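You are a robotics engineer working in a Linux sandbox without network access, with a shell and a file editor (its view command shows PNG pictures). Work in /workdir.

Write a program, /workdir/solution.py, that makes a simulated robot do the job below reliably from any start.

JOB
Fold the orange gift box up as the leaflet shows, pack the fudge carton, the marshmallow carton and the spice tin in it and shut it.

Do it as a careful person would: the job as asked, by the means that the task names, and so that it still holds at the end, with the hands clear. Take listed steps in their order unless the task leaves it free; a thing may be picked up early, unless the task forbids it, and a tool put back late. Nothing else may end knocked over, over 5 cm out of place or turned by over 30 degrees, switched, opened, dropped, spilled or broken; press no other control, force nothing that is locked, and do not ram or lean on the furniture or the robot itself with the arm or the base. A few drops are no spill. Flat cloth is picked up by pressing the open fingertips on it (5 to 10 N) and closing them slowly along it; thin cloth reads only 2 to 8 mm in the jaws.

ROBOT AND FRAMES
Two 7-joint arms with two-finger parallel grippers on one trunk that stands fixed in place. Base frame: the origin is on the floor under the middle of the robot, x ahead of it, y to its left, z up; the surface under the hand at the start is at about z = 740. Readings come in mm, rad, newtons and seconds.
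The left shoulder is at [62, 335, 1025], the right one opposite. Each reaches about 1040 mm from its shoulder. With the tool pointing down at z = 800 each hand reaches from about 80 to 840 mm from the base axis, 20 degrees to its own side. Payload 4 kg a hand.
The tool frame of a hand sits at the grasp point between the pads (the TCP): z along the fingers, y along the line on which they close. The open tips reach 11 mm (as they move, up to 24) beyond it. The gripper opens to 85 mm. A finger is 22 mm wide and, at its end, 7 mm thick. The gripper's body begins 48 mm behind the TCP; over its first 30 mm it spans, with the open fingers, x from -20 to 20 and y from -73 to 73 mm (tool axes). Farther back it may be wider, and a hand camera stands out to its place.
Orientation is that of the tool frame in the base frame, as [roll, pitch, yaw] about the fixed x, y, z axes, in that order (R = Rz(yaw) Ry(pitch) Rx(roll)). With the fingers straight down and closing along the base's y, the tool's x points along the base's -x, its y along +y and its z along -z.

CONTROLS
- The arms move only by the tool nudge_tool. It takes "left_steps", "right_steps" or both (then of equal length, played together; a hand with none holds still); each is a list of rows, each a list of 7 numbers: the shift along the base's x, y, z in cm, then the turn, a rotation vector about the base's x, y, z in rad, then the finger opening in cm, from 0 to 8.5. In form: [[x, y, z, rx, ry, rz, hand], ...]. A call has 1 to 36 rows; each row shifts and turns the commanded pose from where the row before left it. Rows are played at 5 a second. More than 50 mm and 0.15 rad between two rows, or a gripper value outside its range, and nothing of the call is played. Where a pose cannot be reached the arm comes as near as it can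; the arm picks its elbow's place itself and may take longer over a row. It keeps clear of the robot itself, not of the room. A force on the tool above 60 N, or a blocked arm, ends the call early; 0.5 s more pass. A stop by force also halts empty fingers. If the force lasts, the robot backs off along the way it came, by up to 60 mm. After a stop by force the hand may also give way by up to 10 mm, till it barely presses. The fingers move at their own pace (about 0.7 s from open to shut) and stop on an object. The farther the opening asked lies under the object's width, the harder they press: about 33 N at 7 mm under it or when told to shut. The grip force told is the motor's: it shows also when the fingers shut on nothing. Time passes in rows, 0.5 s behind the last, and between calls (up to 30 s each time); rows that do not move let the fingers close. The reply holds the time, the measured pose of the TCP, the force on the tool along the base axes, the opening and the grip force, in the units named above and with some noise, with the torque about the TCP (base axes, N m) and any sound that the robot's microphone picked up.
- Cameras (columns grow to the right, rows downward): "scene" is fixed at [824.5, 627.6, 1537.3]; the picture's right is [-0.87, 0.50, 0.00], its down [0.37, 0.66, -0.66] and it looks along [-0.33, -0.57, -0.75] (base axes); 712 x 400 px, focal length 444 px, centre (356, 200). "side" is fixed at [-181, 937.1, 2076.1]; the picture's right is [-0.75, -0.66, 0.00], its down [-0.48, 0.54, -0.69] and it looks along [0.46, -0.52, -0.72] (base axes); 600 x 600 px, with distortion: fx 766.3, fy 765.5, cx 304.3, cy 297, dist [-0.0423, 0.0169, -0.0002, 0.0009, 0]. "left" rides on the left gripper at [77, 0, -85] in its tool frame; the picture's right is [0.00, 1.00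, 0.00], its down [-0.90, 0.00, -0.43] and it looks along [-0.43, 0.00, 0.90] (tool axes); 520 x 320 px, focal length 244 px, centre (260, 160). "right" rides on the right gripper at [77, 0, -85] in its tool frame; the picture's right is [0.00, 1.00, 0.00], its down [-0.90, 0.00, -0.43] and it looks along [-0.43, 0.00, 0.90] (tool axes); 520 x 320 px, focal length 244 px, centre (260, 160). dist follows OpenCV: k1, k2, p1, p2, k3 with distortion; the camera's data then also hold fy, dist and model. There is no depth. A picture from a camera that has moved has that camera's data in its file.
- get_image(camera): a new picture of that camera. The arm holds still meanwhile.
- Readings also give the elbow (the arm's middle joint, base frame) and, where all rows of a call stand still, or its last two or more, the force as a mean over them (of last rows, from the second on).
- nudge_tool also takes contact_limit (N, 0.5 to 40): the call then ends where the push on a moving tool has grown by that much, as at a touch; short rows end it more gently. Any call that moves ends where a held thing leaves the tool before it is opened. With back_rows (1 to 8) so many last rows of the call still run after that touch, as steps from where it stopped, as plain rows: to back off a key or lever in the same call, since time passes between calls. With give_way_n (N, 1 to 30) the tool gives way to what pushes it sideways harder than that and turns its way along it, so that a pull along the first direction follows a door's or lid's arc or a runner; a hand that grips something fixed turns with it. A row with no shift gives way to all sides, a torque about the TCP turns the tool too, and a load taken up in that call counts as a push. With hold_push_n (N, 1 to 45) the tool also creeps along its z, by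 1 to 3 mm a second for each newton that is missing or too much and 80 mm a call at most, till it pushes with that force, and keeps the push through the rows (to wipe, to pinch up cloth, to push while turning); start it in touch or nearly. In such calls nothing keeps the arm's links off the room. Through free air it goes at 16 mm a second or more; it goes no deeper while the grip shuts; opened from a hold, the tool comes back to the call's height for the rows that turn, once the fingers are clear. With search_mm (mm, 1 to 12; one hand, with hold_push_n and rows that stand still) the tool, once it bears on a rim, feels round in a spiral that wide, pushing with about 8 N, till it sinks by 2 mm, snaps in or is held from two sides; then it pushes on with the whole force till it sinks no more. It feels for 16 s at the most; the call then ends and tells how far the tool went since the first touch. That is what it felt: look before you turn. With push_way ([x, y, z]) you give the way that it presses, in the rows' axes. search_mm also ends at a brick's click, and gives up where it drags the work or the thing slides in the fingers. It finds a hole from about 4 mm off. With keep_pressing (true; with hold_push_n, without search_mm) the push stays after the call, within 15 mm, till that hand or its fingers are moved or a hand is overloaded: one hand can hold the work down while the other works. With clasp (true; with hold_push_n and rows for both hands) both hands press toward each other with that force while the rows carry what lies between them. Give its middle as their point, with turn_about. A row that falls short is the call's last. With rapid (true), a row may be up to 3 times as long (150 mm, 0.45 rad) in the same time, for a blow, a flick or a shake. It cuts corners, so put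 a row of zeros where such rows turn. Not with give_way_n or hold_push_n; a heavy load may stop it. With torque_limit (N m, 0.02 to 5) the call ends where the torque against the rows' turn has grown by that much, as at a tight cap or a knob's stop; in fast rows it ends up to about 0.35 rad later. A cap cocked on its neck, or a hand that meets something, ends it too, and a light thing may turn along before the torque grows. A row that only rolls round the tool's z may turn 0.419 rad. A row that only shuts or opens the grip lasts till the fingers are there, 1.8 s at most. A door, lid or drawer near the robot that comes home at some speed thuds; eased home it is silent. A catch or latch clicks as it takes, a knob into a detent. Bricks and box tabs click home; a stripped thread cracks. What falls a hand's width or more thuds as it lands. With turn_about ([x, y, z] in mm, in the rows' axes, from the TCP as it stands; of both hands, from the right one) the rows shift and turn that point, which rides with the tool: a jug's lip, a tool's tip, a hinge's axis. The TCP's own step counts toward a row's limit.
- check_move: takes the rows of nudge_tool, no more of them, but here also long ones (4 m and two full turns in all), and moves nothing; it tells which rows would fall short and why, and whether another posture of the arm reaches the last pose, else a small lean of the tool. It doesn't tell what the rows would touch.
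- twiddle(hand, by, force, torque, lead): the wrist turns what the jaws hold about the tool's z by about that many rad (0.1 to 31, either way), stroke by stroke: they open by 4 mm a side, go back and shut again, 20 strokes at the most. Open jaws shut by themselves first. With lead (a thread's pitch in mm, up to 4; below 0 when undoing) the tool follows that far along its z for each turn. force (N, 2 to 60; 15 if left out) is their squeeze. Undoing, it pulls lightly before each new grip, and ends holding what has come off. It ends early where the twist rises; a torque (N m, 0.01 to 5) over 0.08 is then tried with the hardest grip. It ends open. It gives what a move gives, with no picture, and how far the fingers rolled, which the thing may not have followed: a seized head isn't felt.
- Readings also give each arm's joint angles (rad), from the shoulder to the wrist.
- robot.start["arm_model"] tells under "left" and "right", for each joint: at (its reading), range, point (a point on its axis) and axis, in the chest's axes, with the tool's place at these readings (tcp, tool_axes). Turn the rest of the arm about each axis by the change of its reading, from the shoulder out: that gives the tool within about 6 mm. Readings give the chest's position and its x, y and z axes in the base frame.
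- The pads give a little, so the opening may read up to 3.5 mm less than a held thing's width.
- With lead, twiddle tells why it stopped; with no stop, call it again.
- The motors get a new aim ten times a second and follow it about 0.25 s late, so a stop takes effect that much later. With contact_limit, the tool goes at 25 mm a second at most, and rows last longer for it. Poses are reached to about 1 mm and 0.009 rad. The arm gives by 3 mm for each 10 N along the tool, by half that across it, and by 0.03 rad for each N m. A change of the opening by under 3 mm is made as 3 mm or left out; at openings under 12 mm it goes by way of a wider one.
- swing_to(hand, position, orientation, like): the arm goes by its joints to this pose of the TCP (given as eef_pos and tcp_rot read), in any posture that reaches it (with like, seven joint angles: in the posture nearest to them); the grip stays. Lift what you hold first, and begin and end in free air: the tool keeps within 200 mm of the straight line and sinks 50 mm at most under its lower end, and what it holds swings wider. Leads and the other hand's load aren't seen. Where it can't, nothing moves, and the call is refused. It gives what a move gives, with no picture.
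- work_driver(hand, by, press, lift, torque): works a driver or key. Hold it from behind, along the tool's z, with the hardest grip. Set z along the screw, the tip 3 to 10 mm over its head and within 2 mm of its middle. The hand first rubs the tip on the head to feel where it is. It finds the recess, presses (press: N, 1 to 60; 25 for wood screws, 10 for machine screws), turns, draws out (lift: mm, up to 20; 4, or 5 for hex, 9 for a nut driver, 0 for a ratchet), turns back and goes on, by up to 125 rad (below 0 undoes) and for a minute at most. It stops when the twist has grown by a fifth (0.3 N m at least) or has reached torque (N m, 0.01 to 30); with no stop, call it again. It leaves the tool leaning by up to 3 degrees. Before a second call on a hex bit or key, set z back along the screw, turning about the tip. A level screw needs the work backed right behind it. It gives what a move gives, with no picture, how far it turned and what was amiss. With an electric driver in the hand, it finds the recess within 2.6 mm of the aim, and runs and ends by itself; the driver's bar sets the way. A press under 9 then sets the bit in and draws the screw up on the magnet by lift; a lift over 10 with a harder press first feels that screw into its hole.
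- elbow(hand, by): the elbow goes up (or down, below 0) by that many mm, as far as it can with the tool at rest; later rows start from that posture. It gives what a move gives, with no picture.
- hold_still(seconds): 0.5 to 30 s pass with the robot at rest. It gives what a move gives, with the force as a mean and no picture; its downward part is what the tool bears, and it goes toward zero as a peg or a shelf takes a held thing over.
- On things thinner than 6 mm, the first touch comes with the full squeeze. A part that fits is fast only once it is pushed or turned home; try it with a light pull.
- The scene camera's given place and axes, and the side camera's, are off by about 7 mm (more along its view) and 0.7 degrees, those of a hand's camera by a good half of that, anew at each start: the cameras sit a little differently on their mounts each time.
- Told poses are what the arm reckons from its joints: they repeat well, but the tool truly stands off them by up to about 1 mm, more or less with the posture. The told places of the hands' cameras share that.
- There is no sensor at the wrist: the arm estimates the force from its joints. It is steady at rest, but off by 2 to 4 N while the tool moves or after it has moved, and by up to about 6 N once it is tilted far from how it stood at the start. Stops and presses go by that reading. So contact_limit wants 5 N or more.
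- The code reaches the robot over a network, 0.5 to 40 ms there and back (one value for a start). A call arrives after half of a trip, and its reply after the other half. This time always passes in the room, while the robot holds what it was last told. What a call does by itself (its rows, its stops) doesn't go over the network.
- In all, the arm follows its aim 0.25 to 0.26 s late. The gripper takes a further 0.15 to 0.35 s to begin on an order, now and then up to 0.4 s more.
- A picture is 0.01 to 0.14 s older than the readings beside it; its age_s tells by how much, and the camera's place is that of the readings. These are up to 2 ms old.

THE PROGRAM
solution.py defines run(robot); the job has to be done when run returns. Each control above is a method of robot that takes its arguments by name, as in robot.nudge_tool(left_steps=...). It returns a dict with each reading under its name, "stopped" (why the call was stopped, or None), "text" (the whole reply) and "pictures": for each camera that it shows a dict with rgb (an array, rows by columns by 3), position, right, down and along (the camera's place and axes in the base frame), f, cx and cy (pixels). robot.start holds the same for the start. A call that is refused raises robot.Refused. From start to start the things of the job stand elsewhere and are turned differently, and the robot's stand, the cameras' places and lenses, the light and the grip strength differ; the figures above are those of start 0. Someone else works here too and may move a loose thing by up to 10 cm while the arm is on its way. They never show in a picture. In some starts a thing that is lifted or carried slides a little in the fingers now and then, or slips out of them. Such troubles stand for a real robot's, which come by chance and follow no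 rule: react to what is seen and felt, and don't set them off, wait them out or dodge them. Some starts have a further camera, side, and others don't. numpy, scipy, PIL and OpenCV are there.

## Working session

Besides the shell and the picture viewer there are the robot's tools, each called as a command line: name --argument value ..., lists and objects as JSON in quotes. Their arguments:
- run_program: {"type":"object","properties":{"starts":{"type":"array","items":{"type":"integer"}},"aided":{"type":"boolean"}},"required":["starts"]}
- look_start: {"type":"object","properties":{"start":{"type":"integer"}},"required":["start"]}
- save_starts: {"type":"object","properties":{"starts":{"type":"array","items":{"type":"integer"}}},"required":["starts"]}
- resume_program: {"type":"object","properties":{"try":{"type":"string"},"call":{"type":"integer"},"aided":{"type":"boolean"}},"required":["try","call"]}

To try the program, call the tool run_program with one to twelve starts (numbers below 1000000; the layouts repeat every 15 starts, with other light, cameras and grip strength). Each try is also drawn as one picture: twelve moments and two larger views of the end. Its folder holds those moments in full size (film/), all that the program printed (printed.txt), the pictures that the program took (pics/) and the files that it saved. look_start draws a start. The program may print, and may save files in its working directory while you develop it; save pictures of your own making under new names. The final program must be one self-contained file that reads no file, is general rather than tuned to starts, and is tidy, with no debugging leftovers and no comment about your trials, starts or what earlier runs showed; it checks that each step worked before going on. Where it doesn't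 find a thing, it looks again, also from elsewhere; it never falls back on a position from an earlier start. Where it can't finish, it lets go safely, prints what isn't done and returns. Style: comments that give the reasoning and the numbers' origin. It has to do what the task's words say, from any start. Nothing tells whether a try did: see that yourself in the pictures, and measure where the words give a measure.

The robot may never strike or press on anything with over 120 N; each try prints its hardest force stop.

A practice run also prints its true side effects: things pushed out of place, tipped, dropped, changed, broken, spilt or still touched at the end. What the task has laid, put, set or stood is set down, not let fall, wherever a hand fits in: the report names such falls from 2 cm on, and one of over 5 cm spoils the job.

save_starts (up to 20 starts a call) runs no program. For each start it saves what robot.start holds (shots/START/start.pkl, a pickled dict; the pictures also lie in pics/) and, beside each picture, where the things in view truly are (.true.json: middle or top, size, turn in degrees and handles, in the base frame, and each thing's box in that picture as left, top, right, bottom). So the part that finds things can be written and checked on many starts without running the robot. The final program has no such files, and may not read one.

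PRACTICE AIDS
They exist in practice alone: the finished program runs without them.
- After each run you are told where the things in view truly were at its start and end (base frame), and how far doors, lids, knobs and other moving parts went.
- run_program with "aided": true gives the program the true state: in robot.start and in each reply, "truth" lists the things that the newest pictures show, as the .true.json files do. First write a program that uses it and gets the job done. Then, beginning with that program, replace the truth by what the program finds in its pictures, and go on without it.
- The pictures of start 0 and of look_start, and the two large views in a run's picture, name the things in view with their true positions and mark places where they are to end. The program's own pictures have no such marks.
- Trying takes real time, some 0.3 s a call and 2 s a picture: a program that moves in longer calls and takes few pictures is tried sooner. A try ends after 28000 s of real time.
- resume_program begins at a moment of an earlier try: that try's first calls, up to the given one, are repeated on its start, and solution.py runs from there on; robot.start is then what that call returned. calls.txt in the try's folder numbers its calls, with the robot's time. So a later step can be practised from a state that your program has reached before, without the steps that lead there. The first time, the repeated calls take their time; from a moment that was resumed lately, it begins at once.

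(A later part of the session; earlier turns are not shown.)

```bash
cd /workdir; cat src/g_folder.py src/h_job.py; cat dev/harness.py dev/build.py
```

```text
# ---------------------------------------------------------------------------------------------
# Folding. Card springs back: a crease comes to rest at about 0.57 of the angle at which it was held
# for some seconds. So each one is folded far over, kept there, and then led back.

BOTH = {RIGHT: None, LEFT: None}
FLAT = np.vstack(box_solid([0] * (3 + len(CREASES)))) - TABLE * Z
MIDDLE = np.vstack(box_solid([0] * (3 + len(CREASES)), DOTS)).mean(0) * (1, 1, 0)   # of the blank's weight
# Inside corners of the blank's outline in which a shut hand's tip (14 by 22 mm) touches two edges,
# each with a step out of it. Two tips in facing corners hold the blank by its shape alone.
NOTCH, CORNER = np.array([(121, 127, 0), (16, 4, 0)]), np.array([(159.3, 73, 0), (9, 9, 0)])
GRIPS = np.array([pair[::order] for order in (1, -1) for pair in (   # for the right hand and the left
    (NOTCH, NOTCH * (-1, 1, 1)), (NOTCH, -CORNER), (NOTCH * (-1, 1, 1), CORNER * (1, -1, 1)),
    (CORNER, -CORNER), (CORNER * (1, -1, 1), CORNER * (-1, 1, 1)))])
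# Creases seen along their length, as (distance from the box's middle, height).
WALL_FOOT, SIDE_FOOT = (HALF_DEPTH, CARD / 2), (SIDE_CREASE, CARD / 2)


def swung(crease, angle, radius, off=0.0):
    """The point so far along a panel that has swung up by angle, and so far off it on its outer side."""
    return np.add(crease, (radius * cos(angle) + off * sin(angle), radius * sin(angle) - off * cos(angle)))


def stretched(hand, way):
    """The same place for shut tips that point straight down, but if it is far, with the hand leaning toward
    its shoulder: each degree gains 5.8 mm. The tips rise by as much as their near edge would dip."""
    inward = (SHOULDER[hand] - way.position) * (1, 1, 0)
    lean = np.clip((norm(inward) - 685) / 5.8, 0, 10)
    turn = rot(np.cross(Z, inward) / norm(inward), lean) @ way.turn
    return way._replace(position=way.position + tip_length(0) * (way.turn - turn)[:, 2] + 9 * sin(lean) * Z, turn=turn)


class Folder(Porter):
    def risks(self, frame):
        """For each of GRIPS, what speaks against holding the blank so when it lies at frame."""
        outline, tips = frame.world(FLAT), frame.world(GRIPS[:, :, 0] + GRIPS[:, :, 1])
        # It must stay clear of the robot's beam (x = 168), of the leaflet and of the things set aside.
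        near_things = (max(0, 190 - outline[:, 0].min()) + max(0, self.edge.local(outline)[:, 1].max() - 440)
                       + sum(max(0, 65 - np.linalg.norm(outline[:, :2] - item.place[:2], axis=1).min()) for item in self.items))
        off_table = self.edge.local(tips)[..., 1].min(1) < 5
        stretch = np.linalg.norm((tips - [SHOULDER[RIGHT], SHOULDER[LEFT]])[..., :2], axis=2).max(1)
        line = tips[:, 1] - tips[:, 0]                                # beyond 70 degrees the arms would cross
        possible = (stretch < 765) & (line[:, 1] > cos(70) * np.linalg.norm(line, axis=1)) & (tips[..., 0].min(1) > 240)
        return np.where(possible, 10 * near_things + 10 * off_table + (stretch - 680).clip(0) / 5, np.inf)

    def stroke(self, goal):
        """Plans the blank's way to goal in turns of 10 degrees, each at the best of many places, with as few
        changes of grip as can be. Gives the first grip and the frames to go through with it."""
        left = wrap(goal.yaw - self.box.yaw)
        places = [self.edge.world((u, v, 0)) for u in (-90, -45, 0, 45, 90) for v in range(90, 300, 20)]
        stations = [[self.box], *([Frame(*(place - rot(Z, yaw) @ MIDDLE)[:2], yaw) for place in places] for yaw in
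                                  self.box.yaw + np.linspace(0, left, 2 + int(abs(left) / 10))), [goal]]
        # Backward from the goal: the cost to go from each frame, with the grip kept and with a change allowed.
        cost, plan = self.risks(goal)[None], []
        for here, there in reversed(list(zip(stations, stations[1:]))):
            travel = np.linalg.norm(np.array([a.world(MIDDLE) for a in here])[:, None] - [b.world(MIDDLE) for b in there], axis=2)
            onward, risk = travel[..., None] / 30 + cost, np.array([self.risks(frame) for frame in here])
            kept = risk + onward.min(1)
            cost = np.minimum(kept, risk + 60 + kept.min(1, keepdims=True))
            plan.insert(0, (there, onward.argmin(1), kept > cost))
        grip, frames, index = kept[0].argmin(), [self.box], 0
        if np.isinf(kept[0, grip]):
            return None, None
        for there, following, change in plan:
            if change[index, grip] or abs(wrap(there[0].yaw - self.box.yaw)) > 110:   # as far as the wrists roll
                break
            index = following[index, grip]
            frames.append(there[index])
        return dict(zip((RIGHT, LEFT), GRIPS[grip])), frames

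    def slide_blank(self, goal):
        """A pad grips the card no better than the table does, so the blank is moved between two tips."""
        def paths(*stations, pace=45):
            return {hand: [stretched(hand, frame.pose(hand, (corner + out * step) * (hand, 1, 1) + z * Z,
                                                      attitude(cameras[hand]), pace=pace))
                           for frame, out, z in stations] for hand, (corner, step) in pins.items()}

        pins, frames = self.stroke(goal)
        if not pins:
            return self.drag_blank()
        heading = frames[0].yaw + wrap(frames[-1].yaw - frames[0].yaw) / 2 + 90
        cameras = {hand: 0 if abs(wrap(hand * heading - 30)) < 90 else 180 for hand in NAME}
        self.arms.move(paths((self.box, 1, 75)))
        if not self.locate([self.view(hand) for hand in NAME]) or self.box.gap(frames[0]) > 12:
            return None
        # The tips just graze the table; where one has to come over its edge, they stay a hair above it.
        over_edge = min(self.edge.local(frame.world(corner))[1] for frame in frames for corner, _ in pins.values()) < 8
        z = 0.8 if over_edge else -0.3
        self.arms.move(paths((self.box, 1, 12)))
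        self.arms.move(paths((self.box, 1, z), (self.box, 0.4, z), (self.box, 0, z), pace=7))
        self.arms.move(paths(*((frame, 0, z) for frame in frames[1:]), pace=20))
        self.box = frames[-1]
        return self.arms.move(paths((self.box, 0.5, z + 1), (self.box, 0.8, 15), (self.box, 1, 60)))

    def drag_blank(self):
        """Where no two corners can be reached, pressed tips still take the blank part of their way."""
        middle = Frame(*self.box.world(MIDDLE)[:2])
        hand, way_home = RIGHT if middle.origin[1] < 0 else LEFT, self.edge.world((0, 170, 0)) - middle.origin
        down = middle.pose(hand, (0, 0, -2), attitude(0, 10, 25), pace=5)
        dragged = shifted(down, way_home * min(1, 120 / norm(way_home)), pace=15)
        self.arms.go(hand, backed(down, 80), backed(down, 15), down, dragged, backed(dragged, 80))

    def line_up(self):
        """Lays the blank square to the table's edge, with half of its front wall beyond it."""
        goal = self.edge.moved(v=90)
        for _ in range(7):
            if self.lies_at(goal, 6, 3):
                return
            self.slide_blank(goal)
            self.look(BOTH)
        raise Trouble("the blank could not be laid at the table's edge")

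    def shift(self, goal, depth, turn):
        """Slides the box by its raised front wall until it lies within these limits of goal."""
        for _ in range(4):
            if self.lies_at(goal, depth, turn):
                return
            wall = self.angles["front"]
            out, z = swung(WALL_FOOT, wall, 34)

            def at(frame, opening, back=0, pace=45):
                way = frame.pose(LEFT, (0, -out, z), attitude(90, 0, 90 - wall))
                return backed(way, back, pace)._replace(opening=opening)

            self.arms.go(LEFT, at(self.box, 36, 130), at(self.box, 36, 55))
            planned = self.box
            self.look({RIGHT: 90})
            if self.box.gap(planned) < 12:
                self.arms.go(LEFT, at(self.box, 36, pace=25))
                self.arms.grip(LEFT, 0)
                self.arms.go(LEFT, at(goal, 0, pace=15))
                self.arms.grip(LEFT, 30)
                self.box = goal
            self.arms.go(LEFT, backed(self.arms.aim[LEFT], 110))
            self.look(BOTH)
        raise Trouble("the box could not be slid into place")

    def to_edge(self):
        """With 42 mm of the floor beyond the edge a finger gets under the side flaps, and the box still lies firmly."""
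        self.shift(self.edge.moved(v=20), 5, 2.5)

    def to_distance(self, x, least):
        """A hand that leans outward has its wrist right before its shoulder, where it can't come near.
        So the box goes out to about x, and at least so far behind the edge."""
        self.shift(self.edge.moved(v=np.clip(x - self.edge.origin[0], least, 230)), 15, 5)

    def overhang(self, u):
        """Where the table's edge passes under the box, as v at this u."""
        return -self.edge.local(self.box.world((u, 0, 0)))[1]

    def poise(self, hand, path, camera):
        """Brings the hand that is to hold the box close over it, and the other to its post with its camera
        set for its work. The box is then checked, as it may have been moved while they were on their way."""
        planned = self.box
        self.arms.move({hand: path, -hand: [self.post(-hand, camera)]})
        self.look({-hand: camera})
        if self.box.gap(planned) > 8:
            raise Trouble("the box has been moved")

    def hold_floor(self, hand, camera):
        """Presses the floor down with shut tips; 10 mm of the arm's give make about 20 N."""
        def at(z, u=25, pace=45):
            return self.box.pose(hand, (u, 0, z), attitude(175, 15), pace=pace)

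        self.poise(hand, [self.post(hand, 175), at(110, 55), at(80)], camera)
        self.arms.go(hand, at(16), at(-7, pace=5))

    def lift_off(self, hand):
        self.arms.go(hand, shifted(self.arms.aim[hand], 20 * Z), shifted(self.arms.aim[hand], 110 * Z))

    def front_wall(self):
        """One finger of the open right hand hooks under the overhanging wall and takes it over."""
        def hold(z, pace=45):      # leaning out of the other hand's way
            return self.box.pose(LEFT, (-21, 14, z), attitude(0, 30, -20), pace=pace)

        def pad(out, z, pace=45):
            return self.box.pose(RIGHT, (42, -out, z), attitude(90, 0, lean), 85, -1, pace)

        def hook(angle, pace=45):  # the pad bears on the wall's edge, its tip 12 mm farther down
            out, z = swung(WALL_FOOT, angle, 55.3)
            return pad(out - 12 * sin(lean), z - 12 * cos(lean), pace)

        def push(angle):           # the tip bears on the wall's face
            return pad(*swung(WALL_FOOT, angle, 47, CARD / 2))

        lean = 35
        self.line_up()
        self.poise(LEFT, [hold(60)], 90)
        self.arms.move({LEFT: [hold(40), hold(12), hold(-6, 5)], RIGHT: [pad(135, 110), pad(135, 40), pad(130, -12)]})
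        self.arms.go(RIGHT, hook(0, 6), *map(hook, (8, 16, 25, 35, 45)), *map(push, np.linspace(60, 138, 7)))
        self.arms.wait(4)
        self.arms.go(RIGHT, *map(push, (120, 100, 80, 65)), pad(100, 95), self.post(RIGHT))
        self.lift_off(LEFT)

    def lift_back(self):
        """The left hand rocks the box over the table's edge, so that the lid rises and the right hand
        gets under its wing. Lifted by the lid, the card breaks at the back crease, which has the longer lever."""
        def rock(tilt, z, pace=45):
            turn, edge = rot(U, tilt), self.overhang(40) * V
            return self.box.pose(LEFT, edge + turn @ ((-40, -4, z) - edge), turn @ attitude(90, 20), 56, pace=pace)

        def beside(u, z, pace=45):
            return self.box.pose(RIGHT, (u, 196, z), attitude(90, 62), pace=pace)

        def under(angle, u=85, out=75, off=13):
            return self.box.pose(RIGHT, (u, *swung(WALL_FOOT, angle, 135, off)), attitude(90, out))

        self.to_edge()
        self.poise(LEFT, [self.post(LEFT, 90), rock(0, 85)], 90)
        self.arms.move({LEFT: [rock(0, 50), rock(0, 14)], RIGHT: [beside(175, 90), beside(165, 14)]})
        self.arms.go(LEFT, rock(0, 0, 5), rock(7, 0), rock(14, 0))
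        self.arms.go(RIGHT, beside(100, 14, 20))
        self.arms.go(LEFT, rock(7, -2), rock(0, -5), rock(-2, -7))
        self.arms.go(RIGHT, under(15, 97, 62, 10), under(25, 90, 70, 12), *map(under, (35, 45, 55, 66, 77, 88)))
        self.arms.wait(3)
        self.arms.go(RIGHT, *map(under, (70, 55, 40)), under(35, 200, 70), self.box.pose(RIGHT, (230, 150, 150), attitude(45, 35)))
        self.lift_off(LEFT)

    def pinched(self, hand, crease, spot, lean):
        """Waypoints of a hand that holds a flap by its faces and turns with it about a crease at (v, z).
        spot is where the tips are, from the crease, when the flap points straight up."""
        def way(angle, opening=0, back=0):
            turn = rot(U, angle)
            return backed(self.box.pose(hand, (0, *crease) + turn @ spot, turn @ attitude(-90, lean), opening), back)
        return way

    def back_wall(self):
        """The wall is taken far over by its right ear, while the table holds the floor."""
        self.to_distance(470, 20)
        self.hold_floor(LEFT, -90)
        way = self.pinched(RIGHT, WALL_FOOT, (126, 0, 27), 37)
        first = max(55, self.angles["back"]) - 90                     # any lower, and the hand meets the table
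        aside = self.box.axes @ U
        self.arms.go(RIGHT, shifted(way(first, 45), 100 * aside + 80 * Z), shifted(way(first, 45, 20), 40 * aside), way(first, 45))
        self.arms.grip(RIGHT, 0)
        self.lift_off(LEFT)
        self.arms.go(LEFT, self.box.pose(LEFT, (230, -20, 150), attitude(170, 25)))
        self.arms.go(RIGHT, *map(way, np.linspace(first, 45, 12)))
        self.arms.wait(4)
        self.arms.go(RIGHT, *map(way, np.linspace(45, -12, 7)))
        self.arms.grip(RIGHT, 35)
        self.arms.go(RIGHT, way(-12, 35, 150))

    def ears(self, hand):
        """Shut tips sweep each ear round until it nearly lies on its wall, so that it rests at a right angle."""
        self.to_distance(470, 20)
        self.hold_floor(-hand, 175)
        turn = attitude(175, 40)
        for end, wall in ((-1, self.angles["front"]), (1, self.angles["back"])):
            def at(angle, radius=41):
                # The tip's middle keeps off the card by half the tip's size across it.
                off = CARD / 2 + 11 * abs(cos(angle)) + 5 * abs(sin(angle))
                u, v = swung((EAR_CREASE, -HALF_DEPTH - 24 * cos(wall) / sin(wall)), angle, radius, off)
                return self.box.pose(hand, (u, -end * v, 24), turn)

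            self.arms.go(hand, self.box.pose(hand, (185, end * 80, 34), turn), at(-12, 70), at(-12), *map(at, np.linspace(0, 162, 10)))
            self.arms.wait(3)
            self.arms.go(hand, *map(at, (145, 128, 110, 92, 75)), self.box.pose(hand, (180, end * 20, 34), turn))
< truncated lines 259-326 >
...00, 50)),
                     tips((64, 68), (100, 50)), tips((62, 60), (100, 50)), tips((62, 52), (100, 48), 3),
                     tips((63, 43), (100, 43), 6), tips((66, 32), (100, 32), 10), tips((68, 22), (100, 22), 12),
                     tips((69, 13), (100, 13), 12))
        if second:
            self.unpinch(-hand)
        else:
            self.arms.go(-hand, on_ears(55, 27), on_ears(120, 27))
        if norm(self.arms.measured(hand).position - self.arms.aim[hand].position) > 2.5:
            self.arms.adopt(hand)
        self.arms.grip(hand, 0)
        folded = {("outer", hand): 90, ("top", hand): 90, ("inner", hand): 88, "front": 89, "back": 89}
        self.angles.update(folded)
        self.look({-hand: 175}, folded)
        self.arms.go(-hand, on_top(-60, 120), on_top(50, 95), on_top(95, 80), on_top(93.5, 56, 4))
        self.arms.grip(hand, 16)   # the inner wall must be free to slide down
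        self.arms.go(-hand, on_top(91.8, 41, 2.5))
        self.arms.go(-hand, on_top(95, 68, 8), on_top(95, 80), on_top(0, 120))
        self.unpinch(hand)

    def tuck(self):
        """The left hand takes the flap at the top of the upright lid by its faces and bends it forward."""
        self.to_distance(520, 80)
        self.pinch_wall(RIGHT, -35, 38, -90)
        way = self.pinched(LEFT, self.on_lid(TUCK_CREASE - LID_CREASE), (52, 0, 22), 70)
        first = self.angles["back"] + self.angles["lid"] + self.angles["tuck"] - 90
        self.arms.go(LEFT, way(first, 45, 130), way(first, 45, 60), way(first, 45))
        self.arms.grip(LEFT, 0)
        self.arms.go(LEFT, *map(way, np.linspace(first, 122, 16)))
        self.arms.wait(2)
        self.arms.go(LEFT, *map(way, np.linspace(122, 72, 7)))
        self.arms.grip(LEFT, 35)
        self.arms.go(LEFT, way(72, 35, 130))
        self.unpinch(RIGHT)

    def on_lid(self, distance):
        """(v, z) of the lid so far from its crease."""
        crease = swung(WALL_FOOT, self.angles["back"], LID_CREASE - HALF_DEPTH)
        return swung(crease, self.angles["back"] + self.angles["lid"], distance)

    def wing(self, hand):
        """Like an ear, but the lid gives way to the push, so the tips lead by up to 12 mm."""
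        camera = 170 if hand == RIGHT else 0
        self.pinch_wall(-hand, -35, 38, camera)
        crease, turn = self.on_lid(72)[0], attitude(camera, 75)

        def at(angle):
            u, v = swung((WING_CREASE, -crease), angle, 39, CARD / 2 + 11 * abs(cos(angle)) + 2 * abs(sin(angle)))
            lead = 12 * sin(np.clip(2 * angle, 0, 180)) - 9 * max(0, angle - 90) / 68
            return self.box.pose(hand, (u, -v - lead, 132), turn)

        self.arms.go(hand, self.box.pose(hand, (200, crease - 10, 150), turn), self.box.pose(hand, (190, crease + 25, 135), turn),
                     *map(at, (*range(-15, 91, 15), *np.linspace(105, 158, 5))))
        self.arms.wait(3)
        self.arms.go(hand, *map(at, (140, 120, 100, 80)), self.box.pose(hand, (170, 10, 135), turn))
        self.unpinch(-hand)

    def shut(self):
        """The open right hand brings the lid forward with its rear finger and curls the tuck flap with
        its front one, so that the flap goes in behind the front wall. The left hand steadies the box."""
        def brace(u, z, pace=45):
            return self.box.pose(LEFT, (u, -25, z), attitude(90, 82), pace=pace)

        def on_lid(angle, distance=93, off=CARD / 2):
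            return swung(swung(WALL_FOOT, 90, LID_CREASE - HALF_DEPTH), 90 + angle, distance, off)

        def rear(tip, lean, opening, pace=45):
            return self.box.pose(RIGHT, (0, *tip), attitude(90, 0, lean), opening, 1, pace)

        def both(angle, tuck, radius=32):
            line = on_lid(angle) - swung(on_lid(angle, TUCK_CREASE - LID_CREASE, 0), 90 + angle + tuck, radius, CARD / 2)
            return rear(on_lid(angle), math.degrees(math.atan2(line[1], line[0])), norm(line))

        self.poise(LEFT, [self.post(LEFT, 90), brace(150, 110), brace(93, 88)], 90)
        self.arms.go(LEFT, brace(93, 62, 5))
        self.arms.go(RIGHT, rear((80, 260), 0, 85), rear((80, 160), 0, 85), rear(on_lid(-5), 0, 85),
                     *(rear(on_lid(angle), lean, 85) for angle, lean in ((10, -4), (20, -10), (30, -16), (38, -22), (45, -25))))
        self.arms.grip(RIGHT, 52)  # the front tip is now over the flap's crease, and comes down on its outer face
        self.arms.go(RIGHT, both(46, 66), both(48, 80), both(50, 92), both(53, 104), both(56, 114), both(58, 118),
                     both(62, 118), both(66, 116), both(70, 113, 30), both(74, 110, 28))
        self.arms.go(RIGHT, *(rear(on_lid(angle), lean, 60) for angle, lean in ((75, 12), (79, 0), (84, -8), (88, -10))),
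                     rear(on_lid(93), -10, 60, 4))
        self.arms.wait(4)
        self.arms.move({RIGHT: [rear(on_lid(80), -10, 60), rear((0, 200), 0, 60)], LEFT: [brace(93, 92), brace(170, 130)]})

# ---------------------------------------------------------------------------------------------
# The job: its steps in order, each one checked.

# A step: what it is, how it is done, the angles that its creases should come to, and any other check.
Step = namedtuple("Step", "what action angles done", defaults=[{}, lambda: True])


class Job(Folder):
    def steps(self):
        def pack(item, *slot):
            return Step(f"pack the {item.name}", partial(self.pack, item, *slot), done=lambda: self.in_box((*item.place[:2], 0)))

        def ears(hand):
            return Step(f"fold in the {NAME[hand]} ears", partial(self.ears, hand), {("front ear", hand): 88, ("back ear", hand): 88})

        def outer_wall(hand):
            return Step(f"raise the {NAME[hand]} outer wall", partial(self.outer_wall, hand), {("outer", hand): 49})

        def inner_wall(hand):
            return Step(f"lock the {NAME[hand]} inner wall", partial(self.inner_wall, hand),
                        {("outer", hand): 90, ("top", hand): 91, ("inner", hand): 87})

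        def wing(hand):
            return Step(f"fold the lid's {NAME[hand]} flap", partial(self.wing, hand), {("wing", hand): 86})

        fudge, marshmallow, tin = self.items
        return [
            Step("move the things to be packed aside", self.clear_table,
                 done=lambda: all(item.place is not None and self.out_of_the_way(item, item.place) for item in self.items)),
            Step("raise the front wall", self.front_wall, {"front": 72}),
            Step("lift the back wall", self.lift_back, {"back": 38}),
            Step("raise the back wall", self.back_wall, {"back": 76}),
            ears(RIGHT), ears(LEFT), outer_wall(LEFT), outer_wall(RIGHT), inner_wall(RIGHT), inner_wall(LEFT),
            # In a row from the left. The hand is too wide to put anything right against a wall, so the
            # finger beside the second carton pushes the first one there; the tin is held from the front.
            pack(fudge, -36, -36, 2, 180), pack(marshmallow, 22, 2, 2, 180), pack(tin, 55, 52, -10, 90),
            Step("fold the tuck flap", self.tuck, {"tuck": 67}), wing(LEFT), wing(RIGHT),
            Step("shut the lid", self.shut, {"lid": 91, "tuck": 89}),
        ]

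    def let_go(self):
        """Sets down what is carried, frees what is pinched and draws both hands back."""
        def try_to(action, *arguments, **options):
            try:
                action(*arguments, **options)
            except Trouble as trouble:
                print(f"while letting go: {trouble}")

        for hand in NAME:
            aim = self.arms.aim[hand]
            if hand == self.load and self.arms.measured(hand).opening > aim.opening + 2:
                try_to(self.arms.go, hand, shifted(aim, (TABLE + 25 - aim.position[2]) * Z), feel=6)
            try_to(self.arms.grip, hand, min(85, self.arms.measured(hand).opening + 20))
            if self.arms.aim[hand].position[2] < TABLE + 230:
                try_to(self.arms.go, hand, backed(self.arms.aim[hand], 90))
                try_to(self.arms.go, hand, shifted(self.arms.aim[hand], max(0, TABLE + 200 - self.arms.aim[hand].position[2]) * Z))
        self.load = None

    def carry_out(self, step):
        for _ in range(4):
            try:
                step.action()
                self.angles.update(step.angles)
            except Trouble as trouble:
                print(f"{step.what}: {trouble}")
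                self.let_go()
            self.look(BOTH, step.angles)
            if step.done() and all(self.angles[name] > angle - 14 for name, angle in step.angles.items()):
                return
            print(f"{step.what}: not done yet")
        raise Trouble("four tries have failed")

    def run(self):
        left = self.steps()
        try:
            self.survey()
            while left:
                self.carry_out(left[0])
                left.pop(0)
        except Trouble as trouble:
            self.let_go()
            print(f"Stopped: {trouble}. Not done: {', '.join(step.what for step in left)}.")
        else:
            print("The box is folded, packed and shut.")


def run(robot):
    Job(robot).run()


# ======================= DEV HARNESS =======================
import json, time, traceback
np.set_printoptions(precision=1, suppress=True, linewidth=220)
def tname(n):
    if isinstance(n, str): return {"front": "front wall", "back": "back wall", "lid": "lid", "tuck": "tuck flap"}[n]
    return NAME[n[1]] + " " + {"wing": "lid wing", "outer": "outer wall", "top": "wall top", "inner": "inner wall"}.get(n[0], n[0])
def short(n): return n[:2] if isinstance(n, str) else NAME[n[1]][0].upper() + "".join(w[0] for w in n[0].split())
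class DevArms(Arms):
    n = 0; truth = {}
    def call(self, control, **a):
        try: rep = super().call(control, **a)
        except Trouble: print("  REFUSED", control); raise
        self.n += 1; self.note(rep)
        odd = [l for l in rep["text"].split("\n") if l.strip() and not l.startswith(("t:", "left_", "right_", "chest", "left joints", "right joints", "stops so far"))]
        if odd and control != "get_image" and control != "swing_to":
            fr = [f for f in traceback.extract_stack() if f.name not in ("call", "move", "go", "grip", "carry")][-1]
            print(f"  #{self.n} {fr.name}:{fr.lineno} TEXT", [l[:230] for l in odd])
        big = {h: round(norm(self.reading(h, "force"))) for h in NAME}
        if max(big.values()) > 32: print(f"  #{self.n} force", big)
        return rep
    def note(self, rep):
        t = rep.get("truth")
        if t:
            for x in (t["things"] if isinstance(t, dict) else t): self.truth[x["name"].replace("orange gift box ", "")] = dict(x, n=self.n)
class Dev(Job):
    def __init__(self, robot):
        super().__init__(robot); self.arms = DevArms(robot); self.arms.note(robot.start)
    def report(self, state, share):
        T = self.arms.truth; b = T.get("orange gift box"); o = f"  #{self.arms.n} look q{share:.2f} at {state[:3]}"
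        if b: o += f" err{np.r_[state[:2] - b['centre'][:2], wrap(state[2] - b['yaw'])]}" + (f" TILT{b['tilt']}" if b['tilt'] > 2 else "")
        for n, a in zip(CREASES, state[3:]):
            t = T.get(tname(n)); t = t["now"] if t and t["n"] >= self.arms.n - 1 and "now" in t else None
            if abs(a) > 5 or (t and abs(t) > 5): o += f" {short(n)}{a:.0f}" + ("" if t is None else f"/{t:.0f}")
        print(o)
    def sight(self, item, views, least=0.6):
        S = sorted((round(s[0], 2) for v in views for s in item_sightings(item, v, lambda p: CARD * self.in_box(p), lambda p: True)), reverse=True)
        ok = super().sight(item, views, least); t = self.arms.truth.get(item.name)
        if ok or S: print(f"  #{self.arms.n} {item.name[:5]} {S[:3]}", *([item.place[:3], item.size[1], t and np.r_[item.place[:2] - t["centre"][:2], wrap(item.place[2] - t["yaw"], 180)]] if ok else ["no"]))
        return ok
    def save(self, k):
        d = dict(k=k, n=self.arms.n, eyes={h: [e.white.tolist(), e.mount.tolist()] for h, e in self.eyes.items()}, state=self.state().tolist(),
                 edge=[*self.edge.origin[:2].tolist(), float(self.edge.yaw)],
                 items=[[None if i.place is None else list(map(float, i.place)), i.size, i.is_round, i.handled] for i in self.items],
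                 aim={h: [w.position.tolist(), w.turn.tolist(), float(w.opening)] for h, w in self.arms.aim.items()})
        json.dump(d, open(f"state_{k}.json", "w"))
    def restore(self, d):
        for h, (w, m) in d["eyes"].items(): self.eyes[int(h)].white, self.eyes[int(h)].mount = np.float32(w), np.array(m)
        self.box, self.angles, self.edge = Frame(*d["state"][:3]), dict(zip(CREASES, d["state"][3:])), Frame(*d["edge"])
        for i, (p, s, r, hd) in zip(self.items, d["items"]): i.place, i.size, i.is_round, i.handled = None if p is None else np.array(p), tuple(s), r, hd
        for h, (p, R, o) in d["aim"].items(): self.arms.aim[int(h)] = Way(np.array(p), np.array(R), o)
        self.arms.n = d["n"]
    def run(self):
        steps = self.steps(); first = 0; t0 = time.time()
        try:
            d = None
            for c in RESUME:
                if abs(c["t"] - self.arms.reply["t"]) < 0.3: d = c
            if d: self.restore(d); first = d["k"]
            else:
                assert self.arms.reply["t"] < 1, self.arms.reply["t"]
                self.survey(); self.report(self.state(), 0); print("edge", self.edge.origin[0], self.edge.yaw, [e.mount for e in self.eyes.values()])
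            for k in range(first, min(LAST + 1, len(steps))):
                print(f"STEP {k} {steps[k].what} #{self.arms.n} t={self.arms.reply['t']:.2f} real={time.time() - t0:.0f}"); self.save(k)
                self.carry_out(steps[k])
            print(f"STEP {k + 1} END #{self.arms.n} t={self.arms.reply['t']:.2f} real={time.time() - t0:.0f}"); self.save(k + 1)
        except Trouble as trouble:
            print("STOPPED", trouble)
        except Exception:
            print(traceback.format_exc())
    def carry_out(self, step):
        self.fails = 0
        super().carry_out(step)
    def let_go(self):
        self.fails += 1
        if self.fails > MAXFAIL: raise Trouble("dev: enough")
        super().let_go()
def run(robot):
    Dev(robot).run()
#!/usr/bin/env python
"""build.py final | build.py LAST [run:step ...]"""
import sys,glob,json,re,py_compile
src=''.join(open(f).read() for f in sorted(glob.glob('/workdir/src/*.py')))
if sys.argv[1]!='final':
    R=[]
    for a in sys.argv[2:]:
        r,k=a.split(':'); d=glob.glob(f'/workdir/runs/{r}*')[0]
        s=json.load(open(glob.glob(f'{d}/**/state_{k}.json',recursive=True)[0]))
        s['t']=float(re.search(rf'STEP {k} .* t=([\d.]+)',open(d+'/printed.txt').read()).group(1)); R.append(s); print(d,'call',s['n'],'t',s['t'])
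    src+=f'\nLAST={sys.argv[1]}\nMAXFAIL=2\nRESUME={R!r}\n'+open('/workdir/dev/harness.py').read()
open('/workdir/solution.py','w').write(src); py_compile.compile('/workdir/solution.py',doraise=True)
```

```bash
cd /workdir; sed -n 255,330p src/g_folder.py
```

```text
            self.arms.go(hand, self.box.pose(hand, (185, end * 80, 34), turn), at(-12, 70), at(-12), *map(at, np.linspace(0, 162, 10)))
            self.arms.wait(3)
            self.arms.go(hand, *map(at, (145, 128, 110, 92, 75)), self.box.pose(hand, (180, end * 20, 34), turn))
        self.arms.go(hand, self.box.pose(hand, (200, 0, 130), turn))
        self.lift_off(-hand)

    def roller(self, hand, near=0):
        """Three ways to place the hand that works a side flap, leaning outward: by (u, z) of its inner, upper
        tip, by where that tip is under the straight flap, and by (u, z) of both tips."""
        def at(tip, lean, opening=0, v=0):
            return self.box.pose(hand, (tip[0], v, tip[1]), attitude(180, lean, near), opening, 1)

        def flap(angle, radius, lean, opening=0, v=0):
            return at(swung(SIDE_FOOT, angle, radius, 9), lean, opening, v)

        def tips(inner, outer, v=0):
            across, up = np.subtract(inner, outer)
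            return at(inner, math.degrees(math.atan2(up, -across)), math.hypot(across, up), v)

        return at, flap, tips

    def outer_wall(self, hand):
        """A finger hooks under the side flap where it overhangs, and stands it up to break its first crease."""
        self.to_edge()
        self.hold_floor(-hand, 175)
        at, flap, tips = self.roller(hand, near=-15)                  # leaning back keeps the wrist off the shoulder
        upright, v = tips((110, 93), (130, 52)), self.overhang(hand * 210) - 26
        self.arms.go(hand, at((250, 110), 50, 0, v), at((250, 40), 55, 0, v), at((245, -27), 55, 0, v), at((204, -27), 55, 0, v),
                     flap(-8, 105, 55, 0, v), flap(5, 104, 55, 0, v), flap(20, 102, 55, 0, v), flap(35, 100, 57, 0, -20),
                     flap(50, 97, 58, 20, -5), flap(65, 95, 60, 40), upright, tips((90, 91), (112, 51)))
        self.arms.wait(1.5)
        self.arms.go(hand, upright, flap(65, 95, 60, 40), flap(50, 95, 60, 20), flap(38, 100, 57), flap(36, 150, 55), at((230, 150), 35))
        self.lift_off(-hand)

    def on_wall(self, hand, v, z, opening=36):
        return self.box.pose(hand, (95, v, z), attitude(180), 10)._replace(opening=opening)

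    def pinch_wall(self, hand, v, z, camera):
        """Holds the box by a finished side wall."""
        self.poise(hand, [self.post(hand, 175), self.on_wall(hand, v, 100)], camera)
        self.arms.go(hand, self.on_wall(hand, v, z)._replace(pace=25))
        self.arms.grip(hand, 0)

    def unpinch(self, hand):
        self.arms.grip(hand, 32)
        self.arms.go(hand, shifted(self.arms.aim[hand], 100 * Z))

    def inner_wall(self, hand):
        """The outer finger stands the wall up, the inner one rolls the flap over the ears and down,
        and both pinch the double wall. A push on its top then sets the tabs in their slots."""
        def on_ears(z, opening=85, pace=45):
            return self.box.pose(-hand, (96, 0, z), attitude(90), opening, pace=pace)

        def on_top(u, z, pace=45):
            return self.box.pose(-hand, (-u, -33, z), attitude(180, 55), pace=pace)

        at, flap, tips = self.roller(hand)
        self.to_distance(520, 80)
        second = self.angles["inner", -hand] > 60
        if second:
            self.pinch_wall(-hand, 12, 18, 175)
        else:
            self.poise(-hand, [self.post(-hand, 90), on_ears(95)], 175)
            self.arms.go(-hand, on_ears(70), on_ears(53, pace=4))
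        self.arms.go(hand, at((230, 150), 35), flap(36, 150, 55), flap(36, 100, 57), flap(50, 97, 58, 20),
                     flap(65, 95, 60, 40), tips((110, 93), (130, 52)), tips((99, 92), (120, 51)))
        if not second:
            # Front and back wall still lean out, and the fold would jam on their ears. Pressing the
            # far ears down draws both walls upright.
            self.arms.go(-hand, *(on_ears(53 - 19 * k / 6, 85 - 58 * k / 6) for k in range(1, 7)))
        self.arms.go(hand, tips((90, 91), (112, 51)), tips((78, 87), (102, 50)), tips((68, 78), (100, 50)),
                     tips((64, 68), (100, 50)), tips((62, 60), (100, 50)), tips((62, 52), (100, 48), 3),
                     tips((63, 43), (100, 43), 6), tips((66, 32), (100, 32), 10), tips((68, 22), (100, 22), 12),
                     tips((69, 13), (100, 13), 12))
        if second:
```

```bash
cd /workdir; ls runs/040_start3 runs/040_start7; grep -v "force on the tool changed" runs/040_start3/printed.txt | cut -c1-260 | head -70; echo; grep -v "force on the tool changed" runs/040_start7/printed.txt | cut -c1-300 | tail -14
```

```text
runs/040_start3:
calls.txt
film
film.png
pics
printed.txt
solution.py
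state_0.json
state_1.json
state_2.json
state_3.json

runs/040_start7:
calls.txt
film
film.png
pics
printed.txt
solution.py
state_0.json
state_1.json
state_2.json
state_3.json
  #11 look q0.00 at [ 618.6  103.1 -199.3] err[-0.4  0.1 -0.3]
edge 389.0 -90.0 [array([-4.9,  1.7,  1.4, -0.2,  0. , -0.6]), array([ 2.6, -0.7,  6.8,  0.2,  0.3,  0.1])]
STEP 0 move the things to be packed aside #11 t=29.50 real=50
  #11 fudge [np.float64(0.66)] no
  #15 fudge [np.float64(0.46)] no
  #18 fudge [np.float64(0.62)] no
  #24 fudge [np.float64(0.62), np.float64(0.32), np.float64(-1.98)] no
move the things to be packed aside: the fudge carton was not found
  #35 look q0.98 at [ 619.6  102.1 -199.3] err[ 0.6 -0.9 -0.3]
move the things to be packed aside: not done yet
  #35 fudge [np.float64(0.66), np.float64(0.62), np.float64(0.62)] no
  #39 fudge [np.float64(0.55)] no
  #48 fudge [np.float64(0.77)] [521.4 377.8 149. ] 42 [ 0.4 -0.2  1. ]
  #48 marsh [np.float64(0.91), np.float64(0.91), np.float64(0.9)] [601.8 411.3  89.3] 42 [0.8 0.3 0.3]
  #48 spice [np.float64(0.79), np.float64(0.77), np.float64(0.74)] [ 723.5 -219.7    0. ] 49 [ 1.5  0.3 24. ]
  #50 spice [np.float64(0.8)] [ 720.5 -221.8    0. ] 49 [-1.5 -1.8 24. ]
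  #61 look q0.95 at [ 619.4  102.2 -199.4] err[ 0.4 -0.8 -0.4]
STEP 1 raise the front wall #61 t=112.00 real=186
  #64 look q0.86 at [ 618.7  102.  -199.7] err[-0.3 -1.  -0.7]
  #71 look q0.98 at [ 590.4   98.4 -191.1] err[-0.6 -0.6 -0.1]
  #74 look q0.94 at [ 591.2   99.5 -190.9] err[0.2 0.5 0.1]
  #81 look q0.93 at [473.  -10.7 -96.9] err[ 0.  -0.7  0.1]
  #84 look q0.99 at [473.4  -9.4 -97.3] err[ 0.4  0.6 -0.3]
  #91 look q0.96 at [476.3  -9.1 -93.1] err[ 0.3 -0.1 -0.1]
  #94 look q0.99 at [476.3  -8.1 -93.3] err[ 0.3  0.9 -0.3]
  #101 look q0.95 at [478.3  -6.9 -91.3] err[ 0.3 -0.9 -0.3]
  #104 look q0.98 at [478.   -8.  -91.3] err[-0.  -2.  -0.3]
  #112 look q0.97 at [479.2  -6.7 -91.1] err[ 0.2  0.3 -0.1] fr74/75
STEP 2 lift the back wall #112 t=196.20 real=344
  #115 look q0.99 at [478.7  -8.1 -91. ] err[-0.3 -1.1 -0. ] fr74/75
  #123 look q0.99 at [411.2   0.8 -90.1] err[ 0.2 -0.2 -0.1] fr73/74
  #126 look q1.00 at [411.   -0.6 -90.1] err[-0.  -1.6 -0.1] fr73/74
  #134 lift_off:1007 TEXT ['stopped in row 3 (left hand): the held thing left the tool; the commanded pose is now the measured one']
  #138 look q0.96 at [404.7   3.1 -85.9] err[-0.3 -0.9  0.1] fr72 ba30
STEP 3 raise the back wall #138 t=240.00 real=436
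  #141 look q0.97 at [406.5   2.5 -86.1] err[ 1.5 -1.5 -0.1] fr71/72 ba31/29
  #147 look:623 TEXT ['left hand out of reach, approached as far as the arm can: row 5 (row 5: joint 6, 7 at its end (1 is at the shoulder); short by 15.0 mm and 0.035 rad)']
raise the back wall: a pose is out of reach
  #150 look:623 TEXT ['left hand out of reach, approached as far as the arm can: row 1 (row 1: joint 6, 7 at its end (1 is at the shoulder); short by 25.0 mm and 0.07 rad)']
STOPPED a pose is out of reach

STEP 2 lift the back wall #65 t=131.60 real=257
  #68 look q0.98 at [380.4   2.9 -90.3] err[ 1.4 -0.1 -0.3] fr77/76
  #76 look q0.97 at [309.5   1.  -89.9] err[0.5 0.  0.1] fr77/76
  #79 look q0.99 at [310.    0.4 -90. ] err[ 1.  -0.6 -0. ] fr77/76
  #87 lift_off:1007 TEXT ['stopped in row 3 (left hand): the held thing left the tool; the commanded pose is now the measured one']
  #91 look q0.96 at [306.6   2.5 -88.2] err[-0.4 -0.5 -0.2] fr76 ba36 Rw5/11
STEP 3 raise the back wall #91 t=173.50 real=332
  #94 look q0.98 at [307.7   2.6 -88.5] err[ 0.7 -0.4 -0.5] fr76/76 ba35/35 Rw6
  #102 look q0.89 at [471.5  -1.3 -90. ] err[ 0.5 -0.3 -0. ] fr76 ba33 Rw7/11
  #105 look q0.93 at [472.2  -0.6 -90.1] err[ 1.2  0.4 -0.1] fr77/76 ba34/33 Rw11
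  #110 back_wall:1075 TEXT ['left hand out of reach, approached as far as the arm can: row 2 (row 2: joint 3, 7 at its end (1 is at the shoulder); short by 12.0 mm and 0.017 rad)']
raise the back wall: a pose is out of reach
  #117 look:623 TEXT ['left hand out of reach, approached as far as the arm can: row 5 (row 5: joint 1, 7 at its end (1 is at the shoulder); short by 7.0 mm and 0.035 rad)']
STOPPED a pose is out of reach
```

```bash
cd /workdir; sed -n 100,118p runs/040_start7/calls.txt | cut -c1-400; cat dev/mock.py; cat dev/off.py dev/ed.py; ls runs/040_start7/pics | head
```

```text
100 189.4 s nudge_tool
101 189.4 s get_image
102 189.5 s get_image
103 197.2 s nudge_tool
104 197.9 s nudge_tool
105 197.9 s get_image
106 200.2 s nudge_tool
107 202.9 s nudge_tool
108 204.2 s nudge_tool
109 206.1 s nudge_tool
110 207.1 s nudge_tool
111 208.2 s nudge_tool
112 209.2 s nudge_tool
113 210.3 s nudge_tool
114 211.6 s nudge_tool
115 212.7 s nudge_tool
116 213.4 s nudge_tool
117 215.0 s nudge_tool
# offline smoke test: kinematic robot; the world is what the program believes (after its first look)
import glob,sys,time,pickle,traceback
exec(''.join(open(f).read() for f in sorted(glob.glob('/workdir/src/*.py'))))
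np.set_printoptions(precision=1,suppress=True,linewidth=200)
sys.path.insert(0,'/workdir/dev'); from layouts import layout
XE=[340,391,342,390,437,392,482,280,489,339,290,295,437,320,335]
Rot=Rotation
class Kin:
    def __init__(s,start,h):
        m=start['arm_model'][NAME[h]]
        C=np.array(start['chest axes'],float).T; c=np.array(start['chest position'],float)
        s.q0=np.array(m['at']); s.rng=np.array(m['range'])
        s.pt=np.array(m['point'])@C.T+c; s.ax=np.array([C@a/norm(a) for a in np.array(m['axis'])])
        s.p0=C@np.array(m['tcp'])+c; s.R0=C@np.array(m['tool_axes']).T
    def fk(s,q):
        Rs=Rot.from_rotvec(s.ax*(q-s.q0)[:,None]).as_matrix(); R=np.eye(3); t=np.zeros(3); P=[];A=[]
        for Ri,pt,ax in zip(Rs,s.pt,s.ax):
            P.append(R@pt+t);A.append(R@ax); t=t+R@(pt-Ri@pt); R=R@Ri
        return R@s.p0+t,R@s.R0,np.array(P),np.array(A)
    def ik(s,p,R,q,it=6):
        q=np.array(q,float); mid=s.rng.mean(1); half=np.ptp(s.rng,axis=1)/2
        for i in range(it):
            pp,RR,P,A=s.fk(q); e=np.r_[(p-pp)/300,Rot.from_matrix(R@RR.T).as_rotvec()]
            J=np.vstack([np.cross(A,pp-P).T/300,A.T]); Ji=J.T@np.linalg.inv(J@J.T+1e-4*np.eye(6))
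            x=(q-mid)/half; g=-x**9*.2-np.array([0,0,.3*q[2],0,0,0,0]); d=Ji@e+(np.eye(7)-Ji@J)@g*(i<it-2)
            q=np.clip(q+d/max(1,np.abs(d).max()/.3),s.rng[:,0]+.02,s.rng[:,1]-.02)
        return q,norm(e[:3])*300,norm(e[3:]),P[3]
class Mock:
    class Refused(Exception): pass
    def __init__(s,n):
        s.n=n; st=pickle.load(open(f'/workdir/shots/{n}/start.pkl','rb')); s.T=layout(n); s.t=0; s.calls=0; s.pics=0; s.bad={}
        s.kin={h:Kin(st,h) for h in NAME}; s.q={h:np.array(st[NAME[h]+'_joint angles']) for h in NAME}; s.el={h:np.zeros(3) for h in NAME}
        s.w={h:[np.array(st[NAME[h]+'_eef_pos'],float),Rot.from_euler('xyz',st[NAME[h]+'_tcp_rot']).as_matrix(),85.] for h in NAME}
        s.start=s.rep()
    def rep(s):
        r={'t':s.t,'stopped':None,'text':''}; s.calls+=1
        for h in NAME:
            p,R,o=s.w[h]; n=NAME[h]
            if any(abs(o-(w-8))<1e-6 for w in (42,49,60,70)): o+=6
            r.update({n+'_eef_pos':p.copy(),n+'_tcp_rot':Rot.from_matrix(R).as_euler('xyz'),n+'_opening':o,n+'_force':np.zeros(3),n+'_elbow':s.el[h]})
        return r
    def swing_to(s,hand,position,orientation,like):
        h=1 if hand=='right' else -1; s.w[h][:2]=np.array(position),Rot.from_euler('xyz',orientation).as_matrix()
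        s.q[h],*_=s.kin[h].ik(*s.w[h][:2],like,60); return s.rep()
    def nudge_tool(s,left_steps=None,right_steps=None,contact_limit=None):
        fr=[f for f in traceback.extract_stack() if f.name not in ('call','move','go','grip','carry','nudge_tool')][-1]
        for h,rows in ((1,right_steps),(-1,left_steps)):
            for r in rows or []:
                assert norm(r[:3])<=5 and norm(r[3:6])<=.15 and 0<=r[6]<=8.5 and len(rows)<=36
                w=s.w[h]; w[0]=w[0]+np.array(r[:3])*10; w[1]=Rot.from_rotvec(r[3:6]).as_matrix()@w[1]; w[2]=r[6]*10
                if IK:
                    s.q[h],e,a,s.el[h]=s.kin[h].ik(w[0],w[1],s.q[h]); k=s.kin[h]
                    if e>1 or a>.01:
                        s.q[h],e,a,s.el[h]=min((k.ik(w[0],w[1],[0,.3,0,1.6,0,1.3,j],40) for j in (-2,0,2)),key=lambda r:r[1]+100*r[2]); e=max(e,1.01)
                    m=np.minimum(s.q[h]-k.rng[:,0],k.rng[:,1]-s.q[h])
                    if e>1 or a>.01 or m.min()<.1: s.bad[(fr.name,fr.lineno,NAME[h])]=max(s.bad.get((fr.name,fr.lineno,NAME[h]),(0,)),(round(e+a*100,1),f'j{m.argmin()+1}',round(float(m.min()),2),round(norm(w[0]-310*w[1][:,2]-SHOULDER[h]))))
        s.t+=len(left_steps or right_steps)*.2+.5; return s.rep()
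    def hold_still(s,seconds): s.t+=seconds; return s.rep()
    def get_image(s,camera):
        s.pics+=1; p,R,o=s.w[1 if camera=='right' else -1]; A=R@np.array([[0,1,0],[-.9026,0,-.4305],[-.4305,0,.9026]]).T
        pic=dict(position=p+R@[77,0,-85],right=A[:,0],down=A[:,1],along=A[:,2],f=244.4,cx=260,cy=160,rgb=np.full((320,520,3),200,np.uint8))
        v=View.__new__(View); v.eye=Eye(); v.f=244.4; v.centre=np.array([260,160]); v.told_place=pic['position']; v.told_axes=A; v.shape=(320,520)
        g=v.ground(np.stack(np.meshgrid(np.arange(520)+.5,np.arange(320)+.5),-1)); im=np.where((g[...,0]<XE[s.n])[...,None],[150.,115,85],[200.,200,200])
        J=s.job; b=s.T['orange gift box']
        def put(pieces,c):
            a=v.paint(pieces,2)[...,None]; im[:]=im*(1-a)+a*np.array(c)
        put(box_solid(J.state(J.box or Frame(*b['centre'][:2],b['yaw']))),(230,130,50))
        for i,c in zip(J.items,((25,25,25),(30,120,60),(90,40,140))):
            pl=i.place if i.place is not None else [*s.T[i.name]['centre'][:2],s.T[i.name]['yaw'],0]
            put(item_solid(pl,i.size,i.is_round),c)
            if i.colour=='black': put(item_solid([*pl[:3],pl[3]+29],(30,10,1),False),(230,130,50))
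        pic['rgb']=im.astype(np.uint8); return {'pictures':{camera:pic},'text':'','stopped':None}
IK='noik' not in sys.argv
for n in [int(a) for a in sys.argv[1:] if a.isdigit()]:
    t=time.time(); r=Mock(n); r.job=Job(r); r.job.run(); print(n,'xe',XE[n],'t',round(r.t),'calls',r.calls,'pics',r.pics,'cpu',round(time.time()-t))
    for k,v in r.bad.items(): print('    ',k,v)
import glob,json,pickle,time,sys
exec(''.join(open(f).read() for f in sorted(glob.glob('/workdir/src/[abc]_*.py'))))
np.set_printoptions(precision=2,suppress=True,linewidth=200)
def loadpic(f):
    c=json.load(open(f[:-4]+'.json')); c['rgb']=cv2.imread(f)[...,::-1].copy(); return c
def own(pic,o=0):
    A=np.column_stack([pic[k] for k in ('right','down','along')]); C=np.array([[0,1,0],[-.9026,0,-.4305],[-.4305,0,.9026]]).T
    R=A@C.T; p=np.array(pic['position'])-R@[77,0,-85]
    return [(p+R@[0,s*(o/2+4),tip_length(o)-d],15) for s in (1,-1) for d in (6,18,30,42)]
def overlay(v,pieces,sc=2):
    im=cv2.resize((v.rgb*200).clip(0,255).astype(np.uint8)[...,::-1],None,fx=sc,fy=sc,interpolation=cv2.INTER_CUBIC)
    k=cv2.resize(v.card[1].astype(np.uint8),None,fx=sc,fy=sc,interpolation=cv2.INTER_NEAREST)==0
    im[k]=(im[k]*.6+[60,0,0]).astype(np.uint8)
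    for p in pieces: cv2.polylines(im,[cv2.convexHull(((v.project(p)*sc-.5)*16).astype(np.int32))],True,(255,255,0),1,cv2.LINE_AA,4)
    return im
def edit(f,*pairs):
    f='/workdir/'+f; s=open(f).read()
    for a,b in pairs:
        assert s.count(a)==1,(a,s.count(a))
        s=s.replace(a,b)
    open(f,'w').write(s)
000_left.json
000_left.png
000_right.json
000_right.png
000_scene.json
000_scene.png
000_side.json
000_side.png
005_right.json
005_right.png
```

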